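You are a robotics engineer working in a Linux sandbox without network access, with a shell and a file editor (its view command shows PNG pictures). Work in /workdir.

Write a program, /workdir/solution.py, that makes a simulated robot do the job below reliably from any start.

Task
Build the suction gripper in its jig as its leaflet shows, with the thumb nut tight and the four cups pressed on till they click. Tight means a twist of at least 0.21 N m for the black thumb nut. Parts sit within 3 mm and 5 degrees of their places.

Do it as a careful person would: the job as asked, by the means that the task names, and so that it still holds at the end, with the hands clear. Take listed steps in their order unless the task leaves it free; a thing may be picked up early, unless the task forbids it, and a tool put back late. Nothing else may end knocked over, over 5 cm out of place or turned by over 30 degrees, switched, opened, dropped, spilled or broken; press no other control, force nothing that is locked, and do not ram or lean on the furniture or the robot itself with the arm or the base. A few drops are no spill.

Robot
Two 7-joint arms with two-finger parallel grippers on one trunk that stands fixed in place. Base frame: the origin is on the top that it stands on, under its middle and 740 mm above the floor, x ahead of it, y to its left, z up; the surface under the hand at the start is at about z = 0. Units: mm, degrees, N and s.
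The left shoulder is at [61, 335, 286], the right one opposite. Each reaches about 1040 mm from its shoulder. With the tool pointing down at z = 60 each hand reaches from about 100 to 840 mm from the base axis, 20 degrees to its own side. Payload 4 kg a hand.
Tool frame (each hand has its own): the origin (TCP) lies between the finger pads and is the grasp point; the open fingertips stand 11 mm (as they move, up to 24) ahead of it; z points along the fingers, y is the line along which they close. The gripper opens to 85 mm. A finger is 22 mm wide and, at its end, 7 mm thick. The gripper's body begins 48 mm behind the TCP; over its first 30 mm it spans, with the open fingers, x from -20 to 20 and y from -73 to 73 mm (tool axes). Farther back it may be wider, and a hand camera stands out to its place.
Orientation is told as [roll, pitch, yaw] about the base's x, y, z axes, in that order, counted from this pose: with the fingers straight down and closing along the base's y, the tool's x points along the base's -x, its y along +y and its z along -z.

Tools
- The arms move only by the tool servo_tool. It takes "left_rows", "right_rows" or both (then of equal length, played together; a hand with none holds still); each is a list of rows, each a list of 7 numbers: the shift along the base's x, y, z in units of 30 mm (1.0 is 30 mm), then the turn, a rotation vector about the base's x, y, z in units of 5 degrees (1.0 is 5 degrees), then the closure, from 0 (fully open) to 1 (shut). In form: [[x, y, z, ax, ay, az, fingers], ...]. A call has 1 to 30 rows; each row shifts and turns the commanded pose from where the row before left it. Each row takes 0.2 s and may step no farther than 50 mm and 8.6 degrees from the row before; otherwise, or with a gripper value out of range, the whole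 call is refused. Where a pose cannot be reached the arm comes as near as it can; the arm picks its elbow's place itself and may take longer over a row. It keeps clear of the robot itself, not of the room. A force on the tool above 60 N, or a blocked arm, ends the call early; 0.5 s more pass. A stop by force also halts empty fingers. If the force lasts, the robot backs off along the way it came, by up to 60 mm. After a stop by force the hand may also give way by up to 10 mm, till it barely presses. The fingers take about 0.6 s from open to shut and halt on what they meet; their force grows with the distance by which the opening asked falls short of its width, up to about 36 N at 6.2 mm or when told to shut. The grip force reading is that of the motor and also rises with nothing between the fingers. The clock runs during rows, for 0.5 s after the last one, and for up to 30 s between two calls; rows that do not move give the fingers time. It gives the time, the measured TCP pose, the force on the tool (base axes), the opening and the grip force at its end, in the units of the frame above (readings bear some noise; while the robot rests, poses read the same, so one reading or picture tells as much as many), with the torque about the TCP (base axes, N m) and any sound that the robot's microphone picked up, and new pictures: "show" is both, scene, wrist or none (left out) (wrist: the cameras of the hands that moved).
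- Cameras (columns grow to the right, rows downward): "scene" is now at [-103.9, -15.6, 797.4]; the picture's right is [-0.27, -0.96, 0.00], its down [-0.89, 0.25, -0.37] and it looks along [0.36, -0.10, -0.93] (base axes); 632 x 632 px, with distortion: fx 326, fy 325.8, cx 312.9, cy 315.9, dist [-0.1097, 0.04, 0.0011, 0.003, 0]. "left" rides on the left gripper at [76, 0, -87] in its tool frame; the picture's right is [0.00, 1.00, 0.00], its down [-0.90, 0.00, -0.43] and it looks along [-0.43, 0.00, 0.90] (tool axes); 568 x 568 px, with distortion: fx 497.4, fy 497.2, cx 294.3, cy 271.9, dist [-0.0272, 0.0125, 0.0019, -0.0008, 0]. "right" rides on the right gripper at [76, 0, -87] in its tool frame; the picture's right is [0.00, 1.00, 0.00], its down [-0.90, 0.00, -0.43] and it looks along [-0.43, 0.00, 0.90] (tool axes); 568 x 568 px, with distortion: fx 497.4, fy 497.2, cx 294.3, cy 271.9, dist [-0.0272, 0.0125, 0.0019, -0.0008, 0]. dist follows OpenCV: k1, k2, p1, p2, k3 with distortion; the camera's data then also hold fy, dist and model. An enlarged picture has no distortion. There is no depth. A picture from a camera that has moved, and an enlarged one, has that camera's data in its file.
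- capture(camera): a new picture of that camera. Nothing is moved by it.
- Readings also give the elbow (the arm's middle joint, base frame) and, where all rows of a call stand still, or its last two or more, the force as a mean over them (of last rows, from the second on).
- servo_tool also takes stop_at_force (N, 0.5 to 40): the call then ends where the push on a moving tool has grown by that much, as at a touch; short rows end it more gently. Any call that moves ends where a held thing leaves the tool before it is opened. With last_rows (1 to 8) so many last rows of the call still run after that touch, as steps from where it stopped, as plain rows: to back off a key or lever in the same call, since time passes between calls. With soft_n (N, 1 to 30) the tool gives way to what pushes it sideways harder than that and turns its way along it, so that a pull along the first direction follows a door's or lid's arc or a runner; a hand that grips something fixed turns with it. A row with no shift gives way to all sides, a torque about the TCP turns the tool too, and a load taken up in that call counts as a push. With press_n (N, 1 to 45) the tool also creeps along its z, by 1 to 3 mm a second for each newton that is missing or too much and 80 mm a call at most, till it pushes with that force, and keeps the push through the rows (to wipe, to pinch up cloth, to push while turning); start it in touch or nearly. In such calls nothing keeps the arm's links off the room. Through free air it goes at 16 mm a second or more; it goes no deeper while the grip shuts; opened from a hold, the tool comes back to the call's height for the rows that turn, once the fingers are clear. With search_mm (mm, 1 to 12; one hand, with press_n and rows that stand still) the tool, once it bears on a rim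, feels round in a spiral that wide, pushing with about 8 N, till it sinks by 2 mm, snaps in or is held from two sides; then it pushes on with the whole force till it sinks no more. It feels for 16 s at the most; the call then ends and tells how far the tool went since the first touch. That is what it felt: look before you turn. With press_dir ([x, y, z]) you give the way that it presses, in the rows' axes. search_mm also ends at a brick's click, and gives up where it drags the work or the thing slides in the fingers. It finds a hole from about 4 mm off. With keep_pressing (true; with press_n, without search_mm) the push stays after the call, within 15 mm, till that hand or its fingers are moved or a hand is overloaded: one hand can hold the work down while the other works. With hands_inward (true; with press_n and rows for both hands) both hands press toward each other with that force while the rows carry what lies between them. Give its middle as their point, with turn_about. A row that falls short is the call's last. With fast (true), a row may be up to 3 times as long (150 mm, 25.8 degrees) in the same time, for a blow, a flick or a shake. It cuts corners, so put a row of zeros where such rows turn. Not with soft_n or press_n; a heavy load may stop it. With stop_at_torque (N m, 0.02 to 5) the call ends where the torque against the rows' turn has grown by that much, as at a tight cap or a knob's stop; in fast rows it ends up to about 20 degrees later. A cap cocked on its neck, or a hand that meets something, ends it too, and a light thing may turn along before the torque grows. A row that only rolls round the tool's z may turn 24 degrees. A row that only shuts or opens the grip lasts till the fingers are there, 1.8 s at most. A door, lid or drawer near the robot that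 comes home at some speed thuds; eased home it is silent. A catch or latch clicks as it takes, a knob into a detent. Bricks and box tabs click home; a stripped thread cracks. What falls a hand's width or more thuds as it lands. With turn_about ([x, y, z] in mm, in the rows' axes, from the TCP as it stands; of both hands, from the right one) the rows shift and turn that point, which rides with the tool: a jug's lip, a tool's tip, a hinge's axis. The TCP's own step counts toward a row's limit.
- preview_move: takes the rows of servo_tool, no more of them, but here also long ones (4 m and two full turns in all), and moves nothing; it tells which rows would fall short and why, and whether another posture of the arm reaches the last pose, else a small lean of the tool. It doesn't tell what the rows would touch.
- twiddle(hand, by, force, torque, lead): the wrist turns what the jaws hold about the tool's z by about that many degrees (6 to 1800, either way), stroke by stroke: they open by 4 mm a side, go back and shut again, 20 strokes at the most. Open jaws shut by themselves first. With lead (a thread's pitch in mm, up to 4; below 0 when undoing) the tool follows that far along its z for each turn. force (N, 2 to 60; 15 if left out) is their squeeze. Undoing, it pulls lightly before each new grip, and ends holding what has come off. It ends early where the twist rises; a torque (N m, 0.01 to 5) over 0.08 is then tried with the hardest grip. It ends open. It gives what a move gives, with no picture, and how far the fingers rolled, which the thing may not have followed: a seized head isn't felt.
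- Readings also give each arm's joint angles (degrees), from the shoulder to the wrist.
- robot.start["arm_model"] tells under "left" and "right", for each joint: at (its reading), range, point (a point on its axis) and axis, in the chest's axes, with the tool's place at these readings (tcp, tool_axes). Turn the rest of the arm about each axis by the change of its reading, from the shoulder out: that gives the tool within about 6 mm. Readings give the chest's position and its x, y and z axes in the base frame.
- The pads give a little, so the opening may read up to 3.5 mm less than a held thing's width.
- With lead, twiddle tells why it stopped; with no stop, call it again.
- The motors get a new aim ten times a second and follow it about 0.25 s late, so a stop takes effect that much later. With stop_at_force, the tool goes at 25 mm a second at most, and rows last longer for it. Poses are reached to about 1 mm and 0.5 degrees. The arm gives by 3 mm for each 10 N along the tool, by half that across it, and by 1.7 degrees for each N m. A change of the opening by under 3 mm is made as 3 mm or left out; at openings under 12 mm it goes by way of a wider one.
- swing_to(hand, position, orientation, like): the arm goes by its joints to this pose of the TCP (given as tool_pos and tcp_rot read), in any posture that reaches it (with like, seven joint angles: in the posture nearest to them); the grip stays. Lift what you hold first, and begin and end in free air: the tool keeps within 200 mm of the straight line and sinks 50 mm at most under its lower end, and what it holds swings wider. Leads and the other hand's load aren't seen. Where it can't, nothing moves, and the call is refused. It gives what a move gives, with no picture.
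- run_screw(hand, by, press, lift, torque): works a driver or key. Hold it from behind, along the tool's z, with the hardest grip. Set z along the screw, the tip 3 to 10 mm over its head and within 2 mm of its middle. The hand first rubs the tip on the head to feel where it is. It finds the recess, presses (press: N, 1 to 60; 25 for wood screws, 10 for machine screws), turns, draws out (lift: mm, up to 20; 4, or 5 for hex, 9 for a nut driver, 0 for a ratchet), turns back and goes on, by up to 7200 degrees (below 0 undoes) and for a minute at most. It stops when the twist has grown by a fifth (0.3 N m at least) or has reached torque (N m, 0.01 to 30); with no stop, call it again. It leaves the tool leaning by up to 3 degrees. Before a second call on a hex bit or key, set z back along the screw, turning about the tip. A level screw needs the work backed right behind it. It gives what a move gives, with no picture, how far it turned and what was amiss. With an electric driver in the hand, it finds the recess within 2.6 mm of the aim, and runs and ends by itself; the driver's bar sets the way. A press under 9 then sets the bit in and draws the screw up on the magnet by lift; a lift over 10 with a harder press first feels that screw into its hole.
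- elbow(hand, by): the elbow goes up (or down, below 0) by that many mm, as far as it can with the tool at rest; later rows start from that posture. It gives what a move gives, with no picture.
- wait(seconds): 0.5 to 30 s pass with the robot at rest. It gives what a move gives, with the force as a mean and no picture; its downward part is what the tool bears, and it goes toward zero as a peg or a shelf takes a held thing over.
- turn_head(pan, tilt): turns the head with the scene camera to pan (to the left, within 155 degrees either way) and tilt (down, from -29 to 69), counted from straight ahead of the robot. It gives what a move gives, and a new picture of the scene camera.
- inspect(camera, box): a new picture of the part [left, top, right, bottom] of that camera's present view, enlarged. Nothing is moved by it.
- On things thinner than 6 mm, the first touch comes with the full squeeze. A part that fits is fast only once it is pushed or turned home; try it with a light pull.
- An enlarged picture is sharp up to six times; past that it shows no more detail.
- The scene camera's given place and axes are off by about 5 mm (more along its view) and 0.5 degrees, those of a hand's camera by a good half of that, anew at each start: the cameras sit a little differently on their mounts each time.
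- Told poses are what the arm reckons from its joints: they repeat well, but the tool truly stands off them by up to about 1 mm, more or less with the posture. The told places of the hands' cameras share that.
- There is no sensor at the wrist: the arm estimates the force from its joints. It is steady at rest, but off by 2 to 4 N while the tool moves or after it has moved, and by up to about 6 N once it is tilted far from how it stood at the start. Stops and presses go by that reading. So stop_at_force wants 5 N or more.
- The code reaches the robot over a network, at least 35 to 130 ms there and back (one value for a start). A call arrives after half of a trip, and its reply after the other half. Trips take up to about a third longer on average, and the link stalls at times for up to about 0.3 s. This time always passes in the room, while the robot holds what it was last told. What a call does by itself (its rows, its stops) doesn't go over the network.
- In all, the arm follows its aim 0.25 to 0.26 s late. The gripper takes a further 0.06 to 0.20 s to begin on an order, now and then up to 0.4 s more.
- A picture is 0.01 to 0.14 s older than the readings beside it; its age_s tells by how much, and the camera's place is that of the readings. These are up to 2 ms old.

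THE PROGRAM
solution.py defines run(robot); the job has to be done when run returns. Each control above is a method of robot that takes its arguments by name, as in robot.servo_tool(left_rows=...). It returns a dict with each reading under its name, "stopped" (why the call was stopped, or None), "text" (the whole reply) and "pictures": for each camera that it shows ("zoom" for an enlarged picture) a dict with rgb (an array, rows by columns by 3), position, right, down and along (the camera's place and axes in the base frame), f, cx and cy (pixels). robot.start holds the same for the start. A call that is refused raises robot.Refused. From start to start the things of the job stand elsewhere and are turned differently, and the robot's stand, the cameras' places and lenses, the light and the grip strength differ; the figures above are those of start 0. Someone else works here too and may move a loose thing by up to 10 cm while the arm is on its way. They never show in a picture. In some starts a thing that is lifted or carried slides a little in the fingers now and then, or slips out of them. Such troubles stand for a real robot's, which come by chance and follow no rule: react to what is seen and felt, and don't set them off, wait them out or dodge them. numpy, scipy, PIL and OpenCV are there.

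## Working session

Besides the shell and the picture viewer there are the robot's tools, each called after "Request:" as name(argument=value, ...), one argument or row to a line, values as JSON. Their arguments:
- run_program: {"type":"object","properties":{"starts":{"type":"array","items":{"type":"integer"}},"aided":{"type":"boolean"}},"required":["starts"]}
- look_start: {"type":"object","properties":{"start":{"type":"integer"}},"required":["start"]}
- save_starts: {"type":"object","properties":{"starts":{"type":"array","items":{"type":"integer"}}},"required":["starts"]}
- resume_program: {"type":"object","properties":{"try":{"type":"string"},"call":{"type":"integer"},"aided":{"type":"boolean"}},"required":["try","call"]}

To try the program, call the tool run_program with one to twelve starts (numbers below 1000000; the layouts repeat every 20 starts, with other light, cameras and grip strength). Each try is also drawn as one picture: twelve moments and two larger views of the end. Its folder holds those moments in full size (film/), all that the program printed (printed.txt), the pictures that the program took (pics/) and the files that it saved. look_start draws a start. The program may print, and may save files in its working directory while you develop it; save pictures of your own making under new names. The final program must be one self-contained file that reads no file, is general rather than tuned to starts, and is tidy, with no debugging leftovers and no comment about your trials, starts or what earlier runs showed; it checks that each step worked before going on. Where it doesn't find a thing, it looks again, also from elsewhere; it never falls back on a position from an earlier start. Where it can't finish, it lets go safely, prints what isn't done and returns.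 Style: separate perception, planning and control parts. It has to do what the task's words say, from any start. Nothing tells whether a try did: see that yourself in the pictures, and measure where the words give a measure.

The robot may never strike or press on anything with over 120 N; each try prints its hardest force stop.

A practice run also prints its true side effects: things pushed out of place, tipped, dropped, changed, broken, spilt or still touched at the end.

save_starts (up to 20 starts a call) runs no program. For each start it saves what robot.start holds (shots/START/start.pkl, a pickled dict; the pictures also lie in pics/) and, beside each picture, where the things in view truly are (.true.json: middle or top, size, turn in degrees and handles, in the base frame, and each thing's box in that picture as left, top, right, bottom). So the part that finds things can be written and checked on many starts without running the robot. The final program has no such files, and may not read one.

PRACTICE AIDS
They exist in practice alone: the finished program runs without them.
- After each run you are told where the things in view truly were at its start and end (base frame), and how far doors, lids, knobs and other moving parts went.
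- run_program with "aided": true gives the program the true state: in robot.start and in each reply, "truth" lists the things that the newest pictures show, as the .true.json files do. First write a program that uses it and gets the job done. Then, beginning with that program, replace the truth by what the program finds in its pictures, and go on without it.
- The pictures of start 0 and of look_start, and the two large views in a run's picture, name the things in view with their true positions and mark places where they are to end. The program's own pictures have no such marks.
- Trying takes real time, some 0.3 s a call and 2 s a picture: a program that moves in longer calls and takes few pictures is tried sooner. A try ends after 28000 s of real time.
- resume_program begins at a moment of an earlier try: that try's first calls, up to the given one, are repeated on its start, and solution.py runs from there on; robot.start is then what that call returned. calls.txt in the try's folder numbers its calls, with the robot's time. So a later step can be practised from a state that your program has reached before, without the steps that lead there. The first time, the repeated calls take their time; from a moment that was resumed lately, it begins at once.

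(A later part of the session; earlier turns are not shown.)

```bash
cd /workdir; cat src/20_view.py
```

```text
# =============================================================================
# Perception
# =============================================================================

BENCH_X, BENCH_Y = (0.0, 620.0), (-620.0, 620.0)
SEARCH_RADIUS = 75.0    # round a place that a hand's camera examines
LEAST_GUESS, LEAST_AGAIN, LEAST_IN_HAND = 0.2, 0.3, 0.2
LEAST_LOCATED, SURELY_LOCATED = 0.42, 0.78


def blurred(image, sigma):
    return cv2.GaussianBlur(image.astype(np.float32), (0, 0), sigma)


def sampled(image, pixels):
    """The image's values at an array of pixels of three axes."""
    pixels = pixels.astype(np.float32)
    return cv2.remap(image, pixels[..., 0], pixels[..., 1], cv2.INTER_LINEAR,
                     borderMode=cv2.BORDER_REPLICATE)


def round_kernel(radius):
    size = 2 * max(1, round(radius)) + 1
    return cv2.getStructuringElement(cv2.MORPH_ELLIPSE, (size, size))


class View:
    """A picture without distortion, its camera's pose, and a mask of what is hidden in it."""

    def __init__(self, rgb, pose, focal, centre):
        self.rgb, self.pose, self.focal, self.centre = rgb, pose, focal, np.array(centre, float)
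        self.hidden = np.zeros(rgb.shape[:2], bool)
        self.blockers = []

    @classmethod
    def of(cls, picture, correction=np.eye(4)):
        pose = np.eye(4)
        pose[:3] = np.column_stack([picture[key] for key in ("right", "down", "along", "position")])
        return cls(picture["rgb"], rigid(pose) @ correction, picture["f"], (picture["cx"], picture["cy"]))

    def bare(self, offset=np.eye(4)):
        """The same picture with nothing masked, from a camera that is moved by offset."""
        return View(self.rgb, offset @ self.pose, self.focal, self.centre)

    def shrunk(self, factor):
        size = [round(n * factor) for n in self.rgb.shape[1::-1]]
        factor = size[0] / self.rgb.shape[1]
        small = View(cv2.resize(self.rgb, size, interpolation=cv2.INTER_AREA), self.pose,
                     self.focal * factor, (self.centre + 0.5) * factor - 0.5)
        small.hidden = cv2.resize(self.hidden.astype(np.uint8), size) > 0
        return small

    @property
    def eye(self):
        return self.pose[:3, 3]

    def pixels_of(self, in_camera):
        return self.focal * in_camera[..., :2] / np.maximum(in_camera[..., 2:], 1.0) + self.centre

    def project(self, points):
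        return self.pixels_of(apply(inv(self.pose), points))

    def point_at(self, pixels, height):
        """Where the sight through each pixel meets a level plane."""
        level = (np.asarray(pixels, float) - self.centre) / self.focal
        sight = level @ self.pose[:3, :2].T + self.pose[:3, 2]
        return self.eye + sight * (height - self.eye[2]) / np.minimum(sight[..., 2:], -1e-3)

    def scale_at(self, point):
        """Pixels to the mm."""
        return self.focal / max(apply(inv(self.pose), point)[2], 1.0)

    def looked_up(self, mask, pixels):
        """The mask's value at each pixel; false outside the picture."""
        pixels = np.rint(pixels).astype(int)
        inside = np.clip(pixels, 2, np.array(mask.shape[::-1]) - 3)
        return mask[inside[..., 1], inside[..., 0]] & np.all(inside == pixels, -1)

    def shows(self, pixels):
        return self.looked_up(~self.hidden, pixels)

    def silhouette(self, pieces, pose):
        mask = np.zeros(self.hidden.shape, np.uint8)
        for piece in pieces:
            pixels = np.clip(self.project(apply(pose, piece)), -20000, 20000)
            cv2.fillConvexPoly(mask, cv2.convexHull(np.rint(pixels * 8).astype(np.int32)), 1, shift=3)
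        return mask

    def hiding(self, pieces, pose, margin=3):
        """The same view with a body's outline masked."""
        other = copy.copy(self)
        other.hidden = self.hidden | (cv2.dilate(self.silhouette(pieces, pose), round_kernel(margin)) > 0)
        return other

    def without(self, things, margin=3):
        view = self
        for thing in things:
            view = view.hiding(thing.kind.shape.pieces, thing.pose, margin)
        return view

    def among(self, things):
        """The same view, knowing that these things hide what lies behind them."""
        other = copy.copy(self)
        other.blockers = things
        return other

    @cached_property
    def tones(self):
        """The picture on a scale on which its grain is about even."""
        return blurred(20 * np.sqrt(self.rgb + 8.0), 0.6)

    @cached_property
    def edge_field(self):
        """At each pixel twice the angle of the edge there, as a vector as long as it is clear."""
        image = blurred(self.tones, 0.7)
        dx, dy = (cv2.Sobel(image, cv2.CV_32F, *order, scale=1 / 8) for order in ((1, 0), (0, 1)))
        xx, yy, xy = (blurred(product.sum(2), 0.7) for product in (dx * dx, dy * dy, dx * dy))
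        grain = 6 * np.median(xx + yy) + 8
        return np.dstack([yy - xx, -2 * xy]) / (xx + yy + grain)[..., None]

    @cached_property
    def colours(self):
        """Masks of the kit's colours, judged against the blue of the bench around."""
        light = np.log(blurred(self.rgb, 1.0) + 6)
        warmth = light[..., 0] - light[..., 2]
        green = light[..., 1] - (light[..., 0] + light[..., 2]) / 2
        counts, steps = np.histogram(warmth[np.abs(green) < 0.12], np.arange(-0.7, -0.08, 0.02))
        usual = steps[counts.argmax()] + 0.01
        bench = (np.abs(warmth - usual) < 0.08) & (np.abs(green) < 0.12)
        reach = self.rgb.shape[0] / 20
        weight = blurred(bench, reach) + 1e-3

        def over_bench(channel):
            mean = channel[bench].mean() if bench.any() else 0.0
            return channel - mean - blurred((channel - mean) * bench, reach) / weight

        warmth, green, level = over_bench(warmth), over_bench(green), over_bench(light.mean(2))
        plain = (np.abs(green) < 0.12) & (warmth > -0.1) & (warmth < 0.6)
        masks = {"red": (warmth > 0.7) & (green < -0.14),
                 "brass": (warmth > 0.6) & (green > 0.08),
                 "blue": warmth < -0.45,
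                 "dark": plain & (level < -0.25) & ((warmth > 0.1) | (level < -0.7)),
                 "pale": plain & (level > -0.45) & ((warmth > 0.11) | (level > 0.3))}
        masks["any"] = (np.any(list(masks.values()), 0) | (warmth > 0.2) | (np.abs(green) > 0.15))
        return masks

    def edges_of(self, shape, pose):
        """A shape's edge points in sight: in its own frame, as pixels, and their pixel normals."""
        points, directions = shape.edges(apply(inv(pose), self.eye))
        for other in self.blockers:
            free = other.kind.shape.in_sight(apply(inv(other.pose) @ pose, points),
                                             apply(inv(other.pose), self.eye), -0.5)
            points, directions = points[free], directions[free]
        pixels = self.project(apply(pose, points))
        along = self.project(apply(pose, points + 0.01 * directions)) - pixels
        along /= norm(along, axis=1, keepdims=True) + 1e-12
        return points, pixels, np.column_stack([along[:, 1], -along[:, 0]])


def doubled(normals):
    """Edge directions in the form of the edge field."""
    x, y = normals.T
    return np.column_stack([y * y - x * x, -2 * x * y])


def nearest_edges(view, pixels, normals, reach):
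    """For each pixel the step along its normal to the likeliest edge, and that edge's strength."""
    steps = np.arange(-reach - 3, reach + 3.01, 0.5)
    line = pixels[:, None] + steps[:, None] * normals[:, None]
    beside = np.column_stack([-normals[:, 1], normals[:, 0]])[:, None]
    profile = np.mean([sampled(view.tones, line + side * beside) for side in range(-2, 3)], 0)
    slope = 2 * norm(gaussian_filter1d(profile, 1.5, axis=1, order=1), axis=2)
    is_peak = (slope >= np.roll(slope, 1, 1)) & (slope > np.roll(slope, -1, 1)) & (np.abs(steps) <= reach)
    merit = np.sqrt(np.maximum(slope - 2, 0)) * is_peak * np.exp(-0.5 * (steps / (0.6 * reach)) ** 2)
    rows, best = np.arange(len(pixels)), merit.argmax(1).clip(1, len(steps) - 2)
    before, at, after = (slope[rows, best + k] for k in (-1, 0, 1))
    fraction = 0.25 * (before - after) / np.minimum(before - 2 * at + after, -1e-6)
    return steps[best] + fraction, np.where(merit[rows, best] > 0, at, 0.0)


def fit_edges(views, shape, placed, spread, reaches):
    """The parameters at which a shape's edges lie on those of the pictures.

    placed(parameters) gives the shape's pose for each view; spread is how far each
    parameter is expected to stray from 0, and reaches the search widths in pixels.
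    """
    spread = np.array(spread, float)
    scaled = np.zeros(len(spread))
    for reach in reaches:
        matches = []
        for index, (view, pose) in enumerate(zip(views, placed(scaled * spread))):
            points, pixels, normals = view.edges_of(shape, pose)
            seen = view.shows(pixels)
            if seen.any():
                points, pixels, normals = points[seen], pixels[seen], normals[seen]
                steps, strength = nearest_edges(view, pixels, normals, reach)
                matches.append((index, points, pixels + steps[:, None] * normals, normals,
                                np.minimum(strength / 12, 1.0)))
        if not matches:
            break

        def misfit(trial):
            poses = placed(trial * spread)
            return np.concatenate([((views[i].project(apply(poses[i], points)) - goal) * normals).sum(1)
                                   for i, points, goal, normals, _ in matches])

        error = misfit(scaled)
        slopes = np.column_stack([(misfit(scaled + 1e-4 * unit) - error) / 1e-4
                                  for unit in np.eye(len(spread))])
        trust = np.concatenate([match[4] for match in matches])
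        step = np.zeros(len(spread))
        for attempt in range(6):
            tolerance = reach * (0.25 if attempt else 0.6)
            weighted = slopes.T * trust / (1 + ((error + slopes @ step) / tolerance) ** 2) / 10
            step = -np.linalg.solve(weighted @ slopes + np.eye(len(spread)), weighted @ error + scaled)
        scaled += step
    return scaled * spread


def edge_support(view, shape, pose):
    """How well the picture bears out a shape's edges, from 0 to 1; hidden ones count a little."""
    _, pixels, normals = view.edges_of(shape, pose)
    seen = view.shows(pixels)
    if not seen.any():
        return 0.0
    agreement = (sampled(view.edge_field, pixels[None, seen])[0] * doubled(normals[seen])).sum()
    return float(agreement / max(seen.sum(), 0.5 * len(seen)))


ON_BENCH = (8.0, 8.0, 0.0, 0.0, 0.0, 8.0)
ANYHOW = (6.0, 6.0, 6.0, 12.0, 12.0, 12.0)


def refined(views, thing, spread=ON_BENCH, reach=2.5, axes=np.eye(4)):
    """The thing with its pose fitted to the pictures.

    It may shift along and turn about the given axes by about spread; reach is in mm.
    """
    shape, frame = thing.kind.shape, axes.copy()
    frame[:3, 3] = thing.middle
    inside = inv(frame) @ thing.pose
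    widest = max(reach * views[0].scale_at(thing.middle), 3.0)
    reaches = [widest, *np.geomspace(widest, 2.0, 5), 2.0]
    change = fit_edges(views, shape, lambda six: [frame @ twist(six) @ inside] * len(views), spread, reaches)
    pose = frame @ twist(change) @ inside
    return Thing(thing.kind, pose, np.mean([edge_support(view, shape, pose) for view in views]))


def colour_shares(view, thing):
    """The share of a thing's outline that has its colour, and that share of a band around it."""
    body = view.silhouette(thing.kind.shape.pieces, thing.pose)
    scale = view.scale_at(thing.middle)
    band = cv2.dilate(body, round_kernel(5 * scale)) > cv2.dilate(body, round_kernel(2 * scale))
    regions = (body > 0) & ~view.hidden, band & ~view.hidden
    return [view.colours[thing.kind.colour][region].sum() / (region.sum() + 1) for region in regions]


def best_first(things):
    return sorted(things, key=lambda thing: -thing.score)


class Matcher:
    """Compares things of one kind with a coarse copy of a view, at many shifts at once.

    The edges and the colour of known things don't count.
    """

    def __init__(self, view, kind, place, known=()):
        scale = view.scale_at(place)
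        self.view = coarse = view.shrunk(1.1 / scale) if scale > 1.5 else view
        explained = coarse.hidden.astype(np.uint8)
        for thing in known:
            _, pixels, normals = coarse.among(known).edges_of(thing.kind.shape, thing.pose)
            strokes = pixels[:, None] + np.array([[[-1.5], [1.5]]]) * normals[:, None, ::-1] * (-1, 1)
            cv2.polylines(explained, list(np.rint(strokes.clip(-9999, 9999)).astype(np.int32)), False, 1, 2)
        alike = coarse.without([thing for thing in known if thing.kind.colour == kind.colour], 1)
        self.layers = np.dstack([coarse.edge_field * (explained == 0)[..., None],
                                 coarse.colours[kind.colour] & ~alike.hidden]).astype(np.float32)

    def likeness(self, thing, offsets):
        """How like the picture the thing is, when shifted by each of the offsets."""
        view, shape, scale = self.view, thing.kind.shape, self.view.scale_at(thing.middle)
        _, pixels, normals = view.edges_of(shape, thing.pose)
        middle = view.project(thing.middle)
        steps = np.rint(view.project(thing.middle + offsets) - middle).astype(int)
        play, near = np.abs(steps).max(), np.abs(pixels - middle).max(1) < len(self.layers)
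        if max(play, np.abs(middle).max() / 2) > len(self.layers) or not near.any():
            return np.zeros(len(offsets))
        pixels, normals = pixels[near], normals[near]
        half = int(np.abs(pixels - middle).max() + 5 * scale + 2)
        corner = np.rint(middle).astype(int) - half
        patch = View(np.zeros((2 * half + 1, 2 * half + 1, 3)), view.pose, view.focal, view.centre - corner)
        body = patch.silhouette(shape.pieces, thing.pose)
        band = cv2.dilate(body, round_kernel(4 * scale)) - body
        edges = np.zeros(body.shape + (2,), np.float32)
        columns, rows = (np.rint(pixels).astype(int) - corner).T
        np.add.at(edges, (rows, columns), doubled(normals) / len(pixels))
        template = np.dstack([blurred(edges, 0.8), 0.5 * (body / body.sum() - band / band.sum())])
        window = cv2.warpAffine(self.layers, np.column_stack([np.eye(2), play - corner]),
                                (len(body) + 2 * play,) * 2, flags=cv2.INTER_NEAREST)
        scores = cv2.matchTemplate(window, template.astype(np.float32), cv2.TM_CCORR)
        return scores[steps[:, 1] + play, steps[:, 0] + play]


def slid_to_match(matchers, thing, offsets):
    """The thing, shifted by that offset at which the pictures are most like it."""
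    scores = np.mean([matcher.likeness(thing, offsets) for matcher in matchers], 0)
    best = np.argmax(scores - 1e-6 * norm(offsets, axis=1))
    return Thing(thing.kind, shift(*offsets[best]) @ thing.pose, scores[best])


def level_offsets(radius):
    return grid(span(radius, 0.9), span(radius, 0.9), [0.0])


def found_near(view, kind, poses, radius, known=()):
    """The best fit of a kind within radius of any of these poses, on their level."""
    matchers, offsets = [Matcher(view, kind, apply(poses[0], kind.shape.middle), known)], level_offsets(radius)
    rough = best_first(slid_to_match(matchers, Thing(kind, pose), offsets) for pose in poses)[0]
    best = refined([view.among(known)], rough)
    inside, around = colour_shares(view.without([other for other in known if other.kind is not JIG]), best)
    on_its_colour = kind.colour == JIG.colour and best.bottom > 5
    best.score = best.score if on_its_colour else (2 * best.score + inside - around) / 3
    return best


def found_again(view, thing, others, play):
    """A known thing as a new picture shows it, or None if it isn't within play of its place."""
    kind, middle = thing.kind, thing.middle
    step = kind.yaw_step or (10.0 if 10 < tilt(thing.pose) < 170 else 0.0)
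    poses = [shift(*middle) @ turn(z=yaw) @ shift(*-middle) @ thing.pose
             for yaw in (span(2 * step, step) if step else [0])]
    near = [other for other in others if other.kind is JIG or norm(other.middle - middle) < 130]
    seen = found_near(view, kind, poses, 2 * play, near)
    least_score = kind.least_score if tilt(thing.pose) < 1 and thing.bottom < 1 else LEAST_AGAIN
    return seen if seen.score > least_score and norm(seen.middle - middle) < play else None


def in_all_attitudes(kind, place):
    """A part with its middle at a place, in the attitudes that it may have after a fall."""
    if kind in BARS:
        leans = list(product((0, 45, 90, 180, 270, 315), (0, 17))) + [(0, 35), (180, 35)]
    elif kind is HUB:
        leans = [(0, 0)] + [lean for angle in (22, 50, 90) for lean in ((angle, 0), (0, angle))]
        leans += [(90, 22), (90, -22), (90, 68), (90, 112), (112, 0), (0, 112), (18, 18), (18, -18)]
    else:
        leans = [(0, angle) for angle in (0, 22, 45, 68, 90, 112, 135, 158, 180) if angle < 100 or kind is not DISC]
    things = []
    for roll, pitch in leans:
        count = 200 / kind.yaw_step if kind.yaw_step else 24 * math.sin(math.radians(pitch))
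        for yaw in np.linspace(0, 360, max(round(count), 1), endpoint=False):
            attitude = turn(z=yaw) @ turn(y=pitch) @ turn(x=roll)
            things.append(Thing(kind, shift(*place) @ attitude @ shift(*-kind.shape.middle)))
    return things


def unlike(things, count):
    """The best few things that differ clearly in place or attitude."""
    kept = []
    for thing in best_first(things):
        axes = [0, 2] if thing.kind.yaw_step else [2]
        if len(kept) < count and all(norm(thing.middle - other.middle) > 10
                                     or norm((thing.pose - other.pose)[:3, axes]) > 0.6 for other in kept):
            kept.append(thing)
    return kept


def guesses_round(view, kind, place, known):
    """Rough poses in which one picture may show a part near a place, likeliest first."""
    matchers, offsets = [Matcher(view, kind, place, known)], level_offsets(SEARCH_RADIUS)
    guesses = unlike([slid_to_match(matchers, thing, offsets) for thing in in_all_attitudes(kind, place)], 8)
    return [guess for guess in guesses if guess.score > LEAST_GUESS]


def located(views, guesses, known):
    """The part that several views show at or near one of the guesses, or None."""
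    kind = guesses[0].kind
    matchers = [Matcher(view, kind, guesses[0].middle, known) for view in views]
    views = [view.among(known) for view in views]

    def fitted(guess):
        thing = refined(views, refined(views, guess, ANYHOW, 4.0), ANYHOW, 2.0)
        coloured = max(colour_shares(view, thing)[0] for view in views) > 0.35
        solid = thing.bottom > -3.0 and all(thing.share_within(other, 2.0) < 0.03 for other in known)
        thing.score *= coloured and solid
        return thing

    def at_its_depth(guess):
        sight = (views[0].eye - guess.middle) / (views[0].eye - guess.middle)[2]
        steps = grid(span(3.0, 1.0), span(3.0, 1.0), np.arange(-4.0, 65.0, 1.5) - guess.bottom)
        return slid_to_match(matchers, guess, steps * (1, 1, 0) + steps[:, 2:] * sight)

    rough = [at_its_depth(guess) for guess in guesses]
    fits = best_first(map(fitted, rough))
    if fits[0].score > SURELY_LOCATED:
        return fits[0]
    place = (fits if fits[0].score > LEAST_LOCATED else best_first(rough))[0].middle
    offsets = grid(span(12.0, 1.0), span(12.0, 1.0), span(12.0, 2.0))
    closer = unlike([slid_to_match(matchers, thing, offsets) for thing in in_all_attitudes(kind, place)], 6)
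    best = best_first(fits + [fitted(guess) for guess in closer])[0]
    return best if best.score > LEAST_LOCATED else None


def colour_spots(view, kind):
    """The places where a patch of the kind's colour has about its width, likeliest first."""
    scale = view.scale_at(view.point_at(np.array(view.hidden.shape[::-1]) / 2, 0.0))
    mask = cv2.medianBlur((view.colours[kind.colour] & ~view.hidden).astype(np.uint8), 3)
    if kind.colour != "brass":
        mask = cv2.morphologyEx(mask, cv2.MORPH_CLOSE, round_kernel((4 + kind.girth / 8) * scale))
    depth = blurred(cv2.distanceTransform(mask, cv2.DIST_L2, 5), 1.0)
    rows, columns = np.nonzero((depth >= cv2.dilate(depth, np.ones((7, 7)))) & (depth > 2))
    places = view.point_at(np.column_stack([columns, rows]), kind.shape.middle[2])
    girths = depth[rows, columns] / [view.scale_at(place) for place in places]
    oddness = np.abs(np.log(girths / kind.girth))
    spots = []
    for index in np.argsort(oddness):
        if oddness[index] < 0.6 and all(norm(places[index] - spot) > 25 for spot in spots):
            spots.append(places[index])
    return spots


def on_bench(place):
    return BENCH_X[0] < place[0] < BENCH_X[1] and BENCH_Y[0] < place[1] < BENCH_Y[1]


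def found_anywhere(view, kind, count):
    """Up to count upright things of a kind in the picture, best first."""
    yaws = np.arange(0, 180, kind.yaw_step or 180)
    radius = 40 if kind in BARS else 0.2 * kind.girth + 15
    found = []
    for spot in filter(on_bench, colour_spots(view, kind)):
        if sum(thing.score > kind.least_score + 0.15 for thing in found) >= count:
            break
        thing = found_near(view, kind, [flat(spot[0], spot[1], yaw) for yaw in yaws], radius)
        if thing.score > kind.least_score:
            found = distinct(found + [thing])
    return found[:count]


def distinct(things):
    """The things, best first, without those that overlap a better one."""
    kept = []
    for thing in best_first(things):
        if all(thing.share_within(other, -1.0) < 0.1 for other in kept):
            kept.append(thing)
    return kept


def camera_correction(views, jig):
    """How a hand camera truly sits and where the jig is, from pictures of the jig from several sides."""
    def placed(values):
        pose = jig.pose @ twist(values[6:])
        return [view.pose @ inv(twist(values[:6])) @ inv(view.pose) @ pose for view in views]

    spread = [3.0] * 3 + [0.3] * 3 + [10.0, 10.0, 0.0, 0.15, 0.15, 3.0]
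    values = fit_edges(views, JIG.shape, placed, spread, [18, 14, 10, 7, 5, 4, 3, 2.5, 2])
    support = min(edge_support(view, JIG.shape, pose) for view, pose in zip(views, placed(values)))
    return twist(values[:6]), Thing(JIG, jig.pose @ flat(*values[6:8], values[11]), support)


def is_same(known, seen):
    """Whether the head, which tells only upright things and those roughly, sees a known thing."""
    return (known.kind is seen.kind and tilt(known.pose) < 5 and norm(known.middle - seen.middle) < 10
            and (not known.kind.yaw_step or abs(wrap(heading(known.pose) - heading(seen.pose), 180)) < 10))


def is_in_place(views, expected, others):
    seen = refined([view.among(others) for view in views], expected, (1.5, 1.5, 2.0, 2.0, 2.0, 2.0))
    return seen.score > 0.35 and norm(seen.middle - expected.middle) < 3.0 and tilt(seen.pose) < 5.0


def clutter_in(view):
    """Points on whatever else stands on the bench: low things, and boards that lean back."""
    step = 5.0
    xs, ys = np.arange(BENCH_X[0], BENCH_X[1] + 100, step), np.arange(*BENCH_Y, step)
    cells = grid(xs, ys, [0.0]).reshape(len(xs), len(ys), 3)
    foreign = view.colours["any"] & ~view.hidden
    taken = view.looked_up(foreign, view.project(cells)).astype(np.uint8)
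    taken = cv2.morphologyEx(taken, cv2.MORPH_OPEN, np.ones((4, 4)))
    _, labels, sizes, _ = cv2.connectedComponentsWithStats(taken)
    is_board = (sizes[labels, cv2.CC_STAT_AREA] * step ** 2 > 120 ** 2) & (taken > 0)
    points = [np.zeros((0, 3))]
    standing = cells[(taken > 0) & ~is_board]
    for height in np.arange(5, 60, 10):
        standing = standing[view.looked_up(foreign, view.project(standing + height * UP))]
        points.append(standing + height * UP)
    columns = np.flatnonzero(is_board.any(0))
    if len(columns):
        feet = cells[median_filter(is_board.argmax(0)[columns], 15, mode="nearest"), columns]
        points += [feet + height * np.array([0.5, 0.0, 1.0]) for height in np.arange(0, 280, 8)]
    return np.vstack(points)


def unseen_in(views):
    """Places on the bench, 10 mm apart, that none of the views shows."""
    places = grid(np.arange(*BENCH_X, 10.0), np.arange(*BENCH_Y, 10.0), [5.0])
    return places[~np.any([view.shows(view.project(places)) for view in views], 0)]


def things_in(views, wanted):
    """The things that the views show, up to the count that is wanted of each kind."""
    things = []
    for kind, count in wanted.items():
        found = []
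        for view in views:
            if sum(thing.score > kind.least_score + 0.2 for thing in found) < count:
                found = distinct(found + found_anywhere(view.without(things, 4), kind, count))[:count]
        things += found
    return things


STEADY_IN_HAND = (1.0, 0.4, 0.3, 0.1, 0.1, 0.5)
SLID_IN_HAND = (3.5, 0.4, 3.5, 0.3, 5.0, 0.5)


def fitted_in_hand(view, tool, load, opening):
    """A held thing's pose in the tool's frame; it is taken as slid only where that fits clearly better."""
    squeeze = np.diag([1.0, min((opening + 1.5) / 32, 1.0) if load.kind is CUP else 1.0, 1.0, 1.0])
    pad = finger_reach(opening) - 6.0

    def fitted(x, z, swing, spread, reach):
        slide = shift(x, 0.0, z + pad) @ turn(y=swing) @ shift(z=-pad)
        thing = refined([view], load.moved(tool @ squeeze @ slide), spread, reach, tool)
        return Thing(load.kind, rigid(inv(tool @ squeeze) @ thing.pose), thing.score)

    steady = fitted(0, 0, 0, STEADY_IN_HAND, 3.0)
    slides = [(0, 0), (0, 6), (0, -6), (6, 0), (-6, 0)]
    swings = (0, -12, 12, -25, 25, -45, 45) if steady.score < 0.4 else (0,)
    slid = best_first(fitted(*slide, swing, SLID_IN_HAND, 4.0) for slide, swing in product(slides, swings))[0]
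    has_moved = norm(slid.skin - load.skin, axis=1).max() > 2.5
    return slid if has_moved and slid.score > steady.score + 0.08 else steady
```

```bash
cd /workdir; sed -n 1,300p src/30_plan.py
```

```text
# =============================================================================
# Planning
# =============================================================================

@dataclass(frozen=True, eq=False)
class Grip:
    """Where the pads meet a part: at the frame's origin, closing along its y."""
    frame: np.ndarray
    width: float
    face: np.ndarray        # points of the part, 1 mm apart, that a pad can bear on
    cost: float


def grip_at(frame, width, across, heights, cost=0.0):
    """A grip on a face that spans these ranges of the frame's x and z."""
    face = grid(np.arange(across[0], across[1] + 0.5), [0.0], np.arange(heights[0], heights[1] + 0.5))
    return Grip(frame, width, apply(frame, face), cost + width / 10)


def all_round(width, height, heights):
    return [grip_at(flat(0, 0, yaw, height), width, (0, 0), np.subtract(heights, height))
            for yaw in range(0, 360, 15)]


def along_bar(*distances):
    """Grips beside a bar's notch: across its width, and across its thickness for one on its side."""
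    grips = []
    for distance, end, yaw in product(distances, (1, -1), (0, 180)):
        cost = (distance - distances[0]) / 2
        grips.append(grip_at(flat(end * distance, 0, yaw, 10.5), 22.0, (-10, 10), (-10, 3), cost))
        grips.append(grip_at(flat(end * distance, 0, yaw, 7.0) @ turn(x=90), 14.0, (-10, 10), (-10, 10), cost))
    return grips


GRIPS = {
    HUB: [grip_at(flat(0, 0, yaw, 18.0), width, (-20, 20), (-17, 4))
          for width, yaw in ((42, 0), (42, 180), (56, 90), (56, 270))],
    HOLDER: all_round(20.0, 19.0, (1, 21)) + all_round(20.0, 13.0, (1, 21))[::12],
    LONG_ARM: along_bar(41.0, 55.0, 68.0),
    SHORT_ARM: along_bar(36.0, 52.0),
    DISC: all_round(34.0, 10.5, (1, 8)),
    NUT: all_round(28.0, 12.0, (5, 13)),
    CUP: all_round(32.0, 14.0, (13, 29)),
}


@dataclass(frozen=True, eq=False)
class Step:
    """A part's place in the jig."""
    kind: Kind
    seat: np.ndarray
    entry: float            # how far above its seat it first meets anything
    rest: float = 0.0       # and how far above it a light push leaves it

    @property
    def is_fastened(self):
        return self.kind in (NUT, CUP)

    def covers(self, other):
        shape, (x, y, z) = self.kind.shape, (inv(self.seat) @ other.seat)[:3, 3]
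        return z < 0 and abs(x) < shape.high[0] and abs(y) < shape.high[1]


STEPS = ([Step(HUB, flat(0, 0, 0, 10), 7.0)]
         + [Step(HOLDER, flat(x, y, 0, 10), 8.0) for x, y in RING_PLACES]
         + [Step(LONG_ARM, flat(0, 0, 0, 32), 39.0), Step(SHORT_ARM, flat(0, 0, 90, 32), 36.0),
            Step(DISC, flat(0, 0, 0, 46), 25.0), Step(NUT, flat(0, 0, 0, 55), 16.0, 7.5)]
         + [Step(CUP, flat(x, y, 0, 46), 10.0, 2.0) for x, y in RING_PLACES])

OPEN_BY = (18.0, 9.0)   # the opening beyond a part's width on the way down to it, roomy and tight
RELEASE_BY = 10.0       # and on the way up from it
PITCHES = range(-60, 41, 10)    # of the tool at a grasp
PAD_OFFSETS = ((0.0, 0.0), (0.0, 3.0), (6.0, 0.0), (-6.0, 0.0))     # aside and up
BITE = 8.0              # how far the fingertips go past a grip's point
FLOOR_GAP = 2.5         # under the fingertips
LOOK_HEIGHT = 90.0      # above a grasp, for the first look
VIEW_DISTANCE = 150.0   # of the TCP from a place that it examines
CARRY_HEIGHT = 88.0     # of a carried part's underside
HOVER_GAP = 6.0         # above a part's entry, for the last look
LEAST_CLEARANCE = 1.5
EASY_GRASP = 62.0       # a grasp that costs more is a last resort


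@dataclass
class Route:
    poses: list
    postures: list = None   # the joint angles at each pose, if the arm is to go by its joints


class Reach:
    """One arm's kinematics, near enough to plan with."""

    UPPER_ARM, FOREARM, HAND = 420.8, 314.4, 309.5
    NEAREST, FARTHEST = 262.0, 712.0    # of the wrist from the shoulder
    MOST_BEND, MOST_ROLL = 106.0, 148.0  # of the last two joints
    ARM_RANGE = ((-175, -126, -175, 5), (175, 126, 175, 142))

    def __init__(self, shoulder):
        self.shoulder = np.array(shoulder, float)
        self.side = side = 1 if shoulder[1] > 0 else -1
        self.senses = np.array([-side, 1, side, 1, side, 1, side])

    def to_wrist(self, tool):
        return tool[:3, 3] - self.HAND * tool[:3, 2] - self.shoulder

    def bearing(self, tool):
        x, y, _ = self.to_wrist(tool)
        return math.degrees(math.atan2(y, x))

    def roll(self, tool):
        """The angle of the last joint for a tool that is about upright."""
        return wrap(180 + self.side * (self.bearing(tool) - heading(tool)))

    def upright_at(self, place, roll):
        """The upright tool pose at a place with the last joint at this angle, or as near as is easy."""
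        return tool_pose(place, self.bearing(tool_pose(place)) + self.side * (180 - np.clip(roll, -135, 135)))

    def in_the_aisle(self, y, height, roll):
        """An upright pose between the robot's stands and the leaflets, where the hand can turn freely."""
        return self.upright_at((300.0, np.clip(y, self.shoulder[1] - 580, self.shoulder[1] + 580), height), roll)

    def tool_at(self, posture):
        a, b, c, d, e, f, g = posture * self.senses
        return (flat(*self.shoulder[:2], a, self.shoulder[2]) @ turn(y=b) @ flat(0, 0, c, self.UPPER_ARM)
                @ turn(y=d) @ flat(0, 0, e, self.FOREARM) @ turn(y=f) @ flat(0, 0, g + 180, self.HAND))

    def posture(self, tool):
        """The joint angles for a pose, with the elbow up and the forearm twisted least."""
        (x, y, z), upper, fore = self.to_wrist(tool), self.UPPER_ARM, self.FOREARM
        elbow = math.acos(min(max((x * x + y * y + z * z - upper ** 2 - fore ** 2) / (2 * upper * fore), -1), 1))
        lift = math.atan2(math.hypot(x, y), z) - math.atan2(fore * math.sin(elbow), upper + fore * math.cos(elbow))
        bearing, lift, elbow = np.degrees([math.atan2(y, x), lift, elbow])
        hand = turn(y=-lift - elbow) @ turn(z=-bearing) @ tool
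        swivel = wrap(math.degrees(math.atan2(hand[1, 2], hand[0, 2])), 180)
        hand = turn(z=-swivel) @ hand
        bend, roll = np.degrees(np.arctan2([hand[0, 2], -hand[1, 0]], [hand[2, 2], -hand[1, 1]]))
        return np.array([bearing, lift, 0.0, elbow, swivel, bend, roll]) * self.senses

    def strain(self, *tools):
        """The cost of the worst of the poses: 0 for an easy one, infinite out of reach."""
        worst = 0.0
        for tool in tools:
            stretch, (swivel, bend, roll) = norm(self.to_wrist(tool)), np.abs(self.posture(tool)[4:])
            if not self.NEAREST < stretch < self.FARTHEST or bend > self.MOST_BEND or roll > self.MOST_ROLL:
                return math.inf
            worst = max(worst, max(roll - 110, 0) / 8 + max(300 - stretch, stretch - 670, 0) / 8
                        + max(20 - bend, 0) / 4 + (swivel / 35) ** 2)
        return worst

    def glide(self, start, goal, start_roll=None, lag=1.0):
        """Poses between two about upright ones that keep off the shoulder and the last joint's stop.

        With a lag over 1 the tool turns late on the way, under 1 early.
        """
        rolls = [self.roll(start), self.roll(goal)]
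        if start_roll is not None:
            rolls[0] = start_roll + wrap(rolls[0] - start_roll)
        yaws = [self.bearing(tool) + self.side * (180 - roll) for tool, roll in zip((start, goal), rolls)]
        leans = [rotation_vector(turn(z=-yaw) @ tool @ TOOL_DOWN) for tool, yaw in zip((start, goal), yaws)]
        count = int(max(norm(goal[:3, 3] - start[:3, 3]) / 40,
                        math.hypot(yaws[1] - yaws[0], norm(leans[1] - leans[0])) / 7.5)) + 1
        poses = []
        for done in np.arange(1, count) / count:
            turned = done ** lag if lag >= 1 else 1 - (1 - done) ** (1 / lag)
            tool = (shift(*(start[:3, 3] + done * (goal[:3, 3] - start[:3, 3])))
                    @ turn(z=yaws[0] + turned * (yaws[1] - yaws[0]))
                    @ turn(*(leans[0] + turned * (leans[1] - leans[0]))) @ TOOL_DOWN)
            poses.append(self.off_the_shoulder(tool))
        return poses + [goal]

    def off_the_shoulder(self, tool):
        wrist = self.to_wrist(tool)
        wanted = math.sqrt(max(self.NEAREST ** 2 - wrist[2] ** 2, 0.0))
        return shift(*(wrist[:2] * max(wanted / norm(wrist[:2]) - 1, 0.0))) @ tool

    def swing(self, start, posture, goals, bow=0.0):
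        """The route through the goals on which the wrist's joints turn evenly and the TCP bows upward."""
        route = Route([], [])
        for goal in goals:
            change = self.posture(goal) - posture
            count = int(np.abs(change / (15, 15, 15, 15, 20, 15, 30)).max()) + 1
            for done in np.arange(1, count) / count:
                place = start[:3, 3] + done * (goal[:3, 3] - start[:3, 3]) + bow * math.sin(math.pi * done) * UP
                route.postures.append(self.brought_to(place, posture + done * change))
                route.poses.append(self.tool_at(route.postures[-1]))
            start, posture = goal, posture + change
            route.poses.append(start)
            route.postures.append(posture)
        return route

    def brought_to(self, place, posture):
        """The nearest posture with the same wrist angles that has the TCP at a place."""
        def miss(arm):
            return np.r_[self.tool_at(np.r_[arm, posture[4:]])[:3, 3] - place, (arm - posture[:4]) * (1, 1, 3, 1)]

        arm = least_squares(miss, np.clip(posture[:4], *self.ARM_RANGE), bounds=self.ARM_RANGE).x
        return np.r_[arm, posture[4:]]


def column_points(x, y, radius, height):
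    return np.vstack([ring_points(x, y, z, radius, 10.0)[:, :3] for z in np.arange(0, height, 10.0)])


BODY_CORNERS = np.vstack([grid(*box.T) for box in hand_boxes(20.0)[:3]])


def body_height(tool):
    """How far the gripper's body and its camera are above the bench."""
    return apply(tool, BODY_CORNERS)[:, 2].min()


class Room:
    """Points on everything that a hand and its load have to keep clear of."""

    def __init__(self, clouds):
        self.points = np.vstack(clouds)
        self.tree = cKDTree(self.points)

    def hand_clearance(self, tool, opening):
        near = self.points[self.tree.query_ball_point(apply(tool, (0, 0, -150)), 230.0)]
        inside = apply(inv(tool), near)
        gaps = [norm(np.maximum(low - inside, 0) + np.maximum(inside - high, 0), axis=1).min(initial=50.0)
                for low, high in hand_boxes(opening)]
        return min(*gaps, body_height(tool))

    def load_clearance(self, thing):
        return float(min(self.tree.query(thing.skin, distance_upper_bound=50.0)[0].min(), 50.0))

    def route_clearance(self, poses, opening, load=None):
        """The least gap on a route, under 0 the more it touches; load is a thing in the tool's frame."""
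        gaps = [self.hand_clearance(tool, opening) for tool in poses]
        if load is not None:
            gaps += [min(self.load_clearance(thing), thing.bottom) for thing in map(load.moved, poses)]
        return min(gaps) - 2.0 * sum(gap <= 0 for gap in gaps)


class Bench:
    """What is known of where things are, and of the steps that are done."""

    def __init__(self, shoulders):
        self.stands = [column_points(x, y, 68.0, 340.0) for x, y, _ in shoulders]
        self.stands.append(column_points(0.0, 0.0, 50.0, 340.0))
        self.clutter = np.zeros((0, 3))
        self.unseen = np.zeros((0, 3))      # places, 10 mm apart, that the head doesn't see
        self.jig = None
        self.loose, self.done = [], []
        self.lost = []      # parts that have gone from where they were last known to be
        self.failed = []    # the kind, hand and grasp of each move that went wrong

    def at_seat(self, step):
        return Thing(step.kind, self.jig.pose @ step.seat)

    @property
    def seated(self):
        return [self.at_seat(step) for step in self.done]

    @property
    def known(self):
        return [self.jig] + self.seated + self.loose

    @property
    def to_do(self):
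        return [step for step in STEPS if step not in self.done]

    @property
    def unsecured(self):
        """The steps that are done, but whose parts could still be knocked out."""
        return [step for step in self.done
                if not step.is_fastened and not any(other.covers(step) for other in self.done)]

    def out_of_place(self, steps, views):
        """Those of the steps whose parts the views don't show in their seats."""
        return [step for step in steps if not is_in_place(
            views, self.at_seat(step), [self.jig] + [self.at_seat(other) for other in self.done if other is not step])]

    def wanted(self):
        """How many parts of each kind are still to go in, the easiest to tell first."""
        kinds = [step.kind for step in self.to_do]
        return {kind: kinds.count(kind) for kind in (CUP, HOLDER, LONG_ARM, SHORT_ARM, NUT, HUB, DISC)}

    def lacks(self, kind):
        return sum(thing.kind is kind for thing in self.loose) < self.wanted()[kind]

    def lose(self, thing):
        self.loose = [other for other in self.loose if other is not thing]
        self.lost.append(thing)

    def add(self, thing):
        """Notes a part that was found; one that is about upright on the bench is so exactly."""
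        if thing is not None:
            thing = squared(thing)
            if tilt(thing.pose) < 6 and thing.bottom < 3 and not self.is_over_jig(thing.skin):
                thing.pose = flat(*thing.pose[:2, 3], heading(thing.pose))
            self.loose.append(thing)
            self.lost = [other for other in self.lost if self.lacks(other.kind)]

    def leads(self, kind, news, spots):
        """Places to look for a part: where one has turned up or was lost, patches of its colour, the jig."""
```

```bash
cd /workdir; sed -n 301,600p src/30_plan.py
```

```text
        places = news + [thing.middle * (1, 1, 0) + 15 * UP for thing in self.lost[::-1] if thing.kind is kind]
        if len(places) > len(news):
            spots = sorted(spots, key=lambda spot: norm(spot - places[len(news)]))[:4]
            spots += list(apply(self.jig.pose, [(45, 0, 20), (-45, 0, 20)]))
            places += sorted(spots, key=lambda spot: norm(spot - places[len(news)]))
        return [place for index, place in enumerate(places)
                if index < len(news) or all(norm(place - other) > 35 for other in places[:index])]

    def is_over_jig(self, points):
        return np.all(np.abs(apply(inv(self.jig.pose), points)[..., :2]) < JIG.shape.high[:2], -1).any()

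    def to_move(self, kind):
        """The loose parts in the order to take them: those on the jig, those of a kind, their neighbours."""
        strays = sorted((thing for thing in self.loose if self.is_over_jig(thing.skin)), key=lambda t: -t.bottom)
        alike = sorted((thing for thing in best_first(self.loose) if thing.kind is kind), key=turns_to_upright)
        needed = list(dict.fromkeys(strays + alike))
        gaps = {thing: Room([other.skin for other in needed]).load_clearance(thing)
                for thing in self.loose if needed and thing not in needed}
        return needed + sorted((thing for thing in gaps if gaps[thing] < 45), key=gaps.get)

    def doubt(self, kind, hand, grasp):
        """The cost of a grasp for being like those that went wrong."""
        changes = [inv(grasp) @ tool for other, its_hand, tool in self.failed if (other, its_hand) == (kind, hand)]
        return sum(18.0 if norm(change[:3, 3]) < 25 and np.trace(change) > 3.85 else 3.0 for change in changes)

    def room(self, but=None):
        return Room([thing.skin for thing in self.known if thing is not but] + self.stands + [self.clutter])

    def over_jig(self, reach, roll, height=190.0):
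        return reach.upright_at(self.jig.pose[:3, 3] + height * UP, roll)

    def routes(self, reach, start, posture, goal):
        """Ways to a pose, the most direct first; a hand that leans or is turned over goes by its joints."""
        height, roll = max(160.0, start[2, 3], goal[2, 3]), posture[6]
        ends = (start, roll), (goal, reach.posture(goal)[6])
        detours = [[reach.in_the_aisle(tool[1, 3], height, angle) for tool, angle in ends],
                   [self.over_jig(reach, angle, height) for _, angle in ends]]
        if max(lean(start), lean(goal)) < 13 and abs(posture[4]) < 70 and posture[5] > 0:
            yield from (Route(reach.glide(start, goal, roll, lag)) for lag in (1.0, 3.0, 1 / 3))
            yield from (Route(reach.glide(start, a, roll) + reach.glide(a, b) + reach.glide(b, goal))
                        for a, b in detours)
        yield from (reach.swing(start, posture, [goal], bow) for bow in (30.0, 100.0))
        yield from (reach.swing(start, posture, [*detour, goal], 30.0) for detour in detours)

    def route(self, reach, start, posture, goal, opening, load=None):
        """The first roomy way to a pose, else the roomiest, and its least gap."""
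        room, best = self.room(), None
        enough = min(room.route_clearance([start, goal], opening, load) - 1, 15.0)
        for route in self.routes(reach, start, posture, goal):
            gap = room.route_clearance(route.poses, opening, load)
            if best is None or gap > best[1] + 1:
                best = route, gap
            if gap > enough:
                break
        return best

    def free_spots(self, room):
        """Places on the bench round the jig that are well apart, roomiest first."""
        places = grid(np.arange(160.0, 440.0, 15.0), self.jig.pose[1, 3] + span(255.0, 15.0), [8.0])
        gaps, spots = room.tree.query(places)[0], []
        for index in np.argsort(-gaps):
            if gaps[index] > 35 and all(norm(places[index] - spot) > 40 for spot in spots):
                spots.append(places[index])
        return spots[:20]

    def sweep(self, kind):
        """Places that cover the bench, first those that the head doesn't see and near a lost part or the jig."""
        places = grid(np.arange(90.0, 560.0, 130.0), self.jig.pose[1, 3] + span(520.0, 130.0), [15.0])
        near = [thing.middle for thing in self.lost if thing.kind is kind] or [self.jig.middle]

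        def remoteness(place):
            unseen = np.count_nonzero(np.abs(self.unseen - place).max(1) < 65)
            return min(norm(place - other) for other in near) - 30 * math.sqrt(unseen)

        return sorted(filter(on_bench, places), key=remoteness)


def crowding(clearance):
    """The cost of a small gap."""
    return math.inf if clearance < LEAST_CLEARANCE else max(14.0 - clearance, 0.0) ** 2 / 5


def cheapest_first(options, further_cost, limit=math.inf):
    """The items of (cost, item) pairs under a limit, by their whole cost; its dear part is reckoned late."""
    queue = [(cost, True, index) for index, (cost, _) in enumerate(options)]
    heapq.heapify(queue)
    while queue and queue[0][0] < limit:
        cost, is_partial, index = heapq.heappop(queue)
        if is_partial:
            heapq.heappush(queue, (cost + further_cost(options[index][1]), False, index))
        else:
            yield options[index][1]


def viewpoints(place, reach, room):
    """Up to three tool poses from which a hand's camera sees a place from different sides."""
    options, chosen = [], []
    for yaw, pitch in product(range(0, 360, 20), (0, -20, 15)):
        tool = tool_pose(place, yaw, pitch) @ shift(z=-VIEW_DISTANCE)
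        cost = reach.strain(tool) + abs(pitch) / 5
        if cost < math.inf and room.hand_clearance(tool, 85.0) > 20:
            options.append((cost, tool, apply(tool, HAND_CAMERA)))
    for _ in options[:3]:
        chosen.append(min(options, key=lambda option: option[0] - min(
            [norm(option[2] - other[2]) for other in chosen], default=0.0) / 8))
    return sorted((tool for _, tool, _ in chosen), key=reach.roll)


def turns_to_upright(thing):
    """How many quarter turns in the fingers a part needs to be upright."""
    if thing.kind in BARS and abs(thing.pose[2, 1]) > 0.7:
        return 2
    quarters = round(tilt(thing.pose) / 90)
    return quarters % 2 if thing.kind is DISC else quarters


def squared(thing):
    """The same part, with a pose whose y axis is level if it is round, and right side up if it is the disc."""
    pose = thing.pose
    if thing.kind is DISC and pose[2, 2] < 0:
        pose = pose @ shift(z=DISC.shape.high[2]) @ turn(x=180)
    if not thing.kind.yaw_step:
        pose = pose @ turn(z=math.degrees(math.atan2(pose[2, 1], pose[2, 0])))
    return Thing(thing.kind, pose, thing.score)


def rests(kind, grip):
    """The part as it can lie on the bench with a grip's closing line level."""
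    things = [Thing(kind, turn(y=angle) @ inv(grip.frame)) for angle in (0, 90, 180, 270)]
    return [thing.moved(shift(*-thing.middle[:2], -thing.bottom)) for thing in things]


def held(thing, grip, pitch, rest=None, aside=0.0, lift=0.0):
    """A part as a grip holds it, in the tool's frame; the tool leans by pitch about its closing line.

    The pads' middles pass the grip's point by aside. The fingertips keep off the floor, also
    where the part is to rest, and by lift more.
    """
    frame, tip = thing.pose @ grip.frame, finger_reach(grip.width)
    slope = math.degrees(math.asin(np.clip(frame[2, 1], -1, 1)))
    tool = (shift(*frame[:3, 3]) @ turn(z=heading(frame)) @ turn(x=slope) @ turn(y=-pitch) @ TOOL_DOWN
            @ shift(aside, 0.0, BITE - tip))
    load, spread = inv(tool) @ thing.pose, grip.width / 2 + 16
    fingertips = grid((-11, 11), (-spread, spread), [tip])
    for lying, extra in ((thing, lift), (rest or thing, 0.0)):
        tool = lying.pose @ inv(load)
        lack = lying.bottom + FLOOR_GAP - apply(tool, fingertips)[:, 2].min()
        load = inv(raised(tool, max(lack, 0.0) + extra)) @ lying.pose
    return Thing(thing.kind, load)


def contact(load, grip):
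    """About how many mm of a held part the pads bear on; what lies near their rim counts less."""
    x, _, z = apply(load.pose, grip.face).T
    depth = np.minimum(11 - np.abs(x), 18 - np.abs(z - finger_reach(grip.width) + 18))
    return np.clip(depth / 4, 0, 1).sum()


def look_pose(grasp):
    return raised(grasp, LOOK_HEIGHT)


def carrying(tool, load):
    """The same pose at the height at which a load is carried; a bar's far end may droop."""
    return raised(tool, CARRY_HEIGHT + 20.0 * (load.kind in BARS) - load.moved(tool).bottom)


def alike_poses(kind, pose):
    """The poses in which a part is the same as in this one."""
    return [pose @ turn(z=yaw) for yaw in range(0, 360, 180 if kind.yaw_step else 15)]


@dataclass
class Plan:
    """How one hand takes a part, and where the part then goes."""
    hand: str
    thing: Thing
    grip: Grip
    load: Thing             # the part in the tool's frame
    opening: float          # on the way down
    rest: Thing             # the part as it is to lie, at the origin
    goal: np.ndarray = None
    step: Step = None       # the step that this does, if the goal is a seat

    @property
    def grasp(self):
        return self.thing.pose @ inv(self.load.pose)


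class Planner:
    """Finds ways to move one part, among all else that is on the bench."""

    def __init__(self, bench, reaches, ready_hand, but=None):
        self.bench, self.reaches, self.ready_hand = bench, reaches, ready_hand
        self.room = bench.room(but)
        self.spots = bench.free_spots(self.room)

    def grasps(self, thing, turns, limit):
        """The ways to take a part that let it be set down so many turns from upright, easiest first."""
        options, itself = [], Room([thing.skin])
        for grip in GRIPS[thing.kind]:
            slope = abs((thing.pose @ grip.frame)[2, 1])
            wanted = [rest for rest in rests(thing.kind, grip) if turns_to_upright(rest) == turns]
            for rest, pitch, (aside, lift) in product(wanted if slope < 0.6 else [], PITCHES, PAD_OFFSETS):
                load = held(thing, grip, pitch, rest, aside, lift)
                grasp, release = thing.pose @ inv(load.pose), rest.pose @ inv(load.pose)
                touch = contact(load, grip)
                if touch < 2.5 or lean(release) > 65:
                    continue
                out_of_sight = thing.kind in BARS and load.middle[0] < 0
                cost = (0.4 * (abs(pitch) + lean(release)) + 30 * slope + 0.7 * abs(aside) + 3 * lift
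                        + 3 * max(7 - touch, 0) + grip.cost + crowding(body_height(release))
                        + 50 * out_of_sight)
                for hand, reach in self.reaches.items():
                    effort = (reach.strain(grasp, look_pose(grasp)) + abs(reach.roll(grasp)) / 100
                              + 2.0 * (hand != self.ready_hand) + self.bench.doubt(thing.kind, hand, grasp))
                    options += [(cost + effort + OPEN_BY[0] - margin,
                                 Plan(hand, thing, grip, load, grip.width + margin, rest)) for margin in OPEN_BY]

        def tightness(plan):
            fits = itself.hand_clearance(plan.grasp, plan.opening) > LEAST_CLEARANCE
            return crowding(self.room.hand_clearance(plan.grasp, plan.opening)) if fits else math.inf

        return cheapest_first(options, tightness, limit)

    def goals(self, plan, poses, on_bench=False):
        """The poses to which a plan's load can be brought, easiest first."""
        reach, load, options = self.reaches[plan.hand], plan.load, []
        for pose in poses:
            tool = pose @ inv(load.pose)
            cost = reach.strain(tool)
            if cost < math.inf:
                cost = max(cost, reach.strain(carrying(tool, load)))
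                options.append((cost + abs(reach.roll(tool) - reach.roll(plan.grasp)) / 100, pose))

        def tightness(pose):
            gap = self.room.hand_clearance(pose @ inv(load.pose), plan.grip.width + RELEASE_BY)
            if not on_bench:
                return crowding(gap + 4.0)
            return crowding(gap / 1.5 - 2.0) + crowding(self.room.load_clearance(Thing(load.kind, pose)) / 3 - 1.0)

        return cheapest_first(options, tightness)

    def seats(self, plan, step):
        return self.goals(plan, alike_poses(step.kind, self.bench.at_seat(step).pose))

    def places(self, plan):
        """The poses on the bench in which a plan's load can be set down."""
        poses = [flat(x, y, yaw) @ plan.rest.pose for x, y, _ in self.spots for yaw in range(0, 360, 20)]
        return self.goals(plan, poses, on_bench=True)

    def seatings(self, thing, step, limit):
        """The ways to bring a part straight to its seat."""
        if thing.kind is step.kind and tilt(thing.pose) < 20:
            for plan in self.grasps(thing, 0, limit):
                if lean(inv(plan.load.pose)) < 25:
                    plan.goal, plan.step = next(self.seats(plan, step), None), step
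                    if plan.goal is not None:
                        yield plan

    def shifts(self, thing, turns, limit):
        """The ways to lay a part on a free spot so many turns from upright, such that it can be turned on."""
        for plan in islice(self.grasps(thing, turns, limit), 12):
            for goal in islice(self.places(plan), 12):
                if turns == 0 or self.can_turn(squared(Thing(thing.kind, goal)), turns - 1, limit - 5):
                    plan.goal = goal
                    yield plan
                    break

    def can_turn(self, thing, turns, limit):
        return any(next(self.places(plan), None) is not None for plan in islice(self.grasps(thing, turns, limit), 3))

    def ways(self, thing, step):
        """Plans for a part, easy ones first and of these the ones that get it farthest.

        That is to its seat, more upright, or just aside.
        """
        thing.pose = squared(thing).pose
        for limit in (EASY_GRASP, math.inf):
            yield from self.seatings(thing, step, limit)
            for turns in range(turns_to_upright(thing) + 1):
                yield from self.shifts(thing, turns, limit)
```

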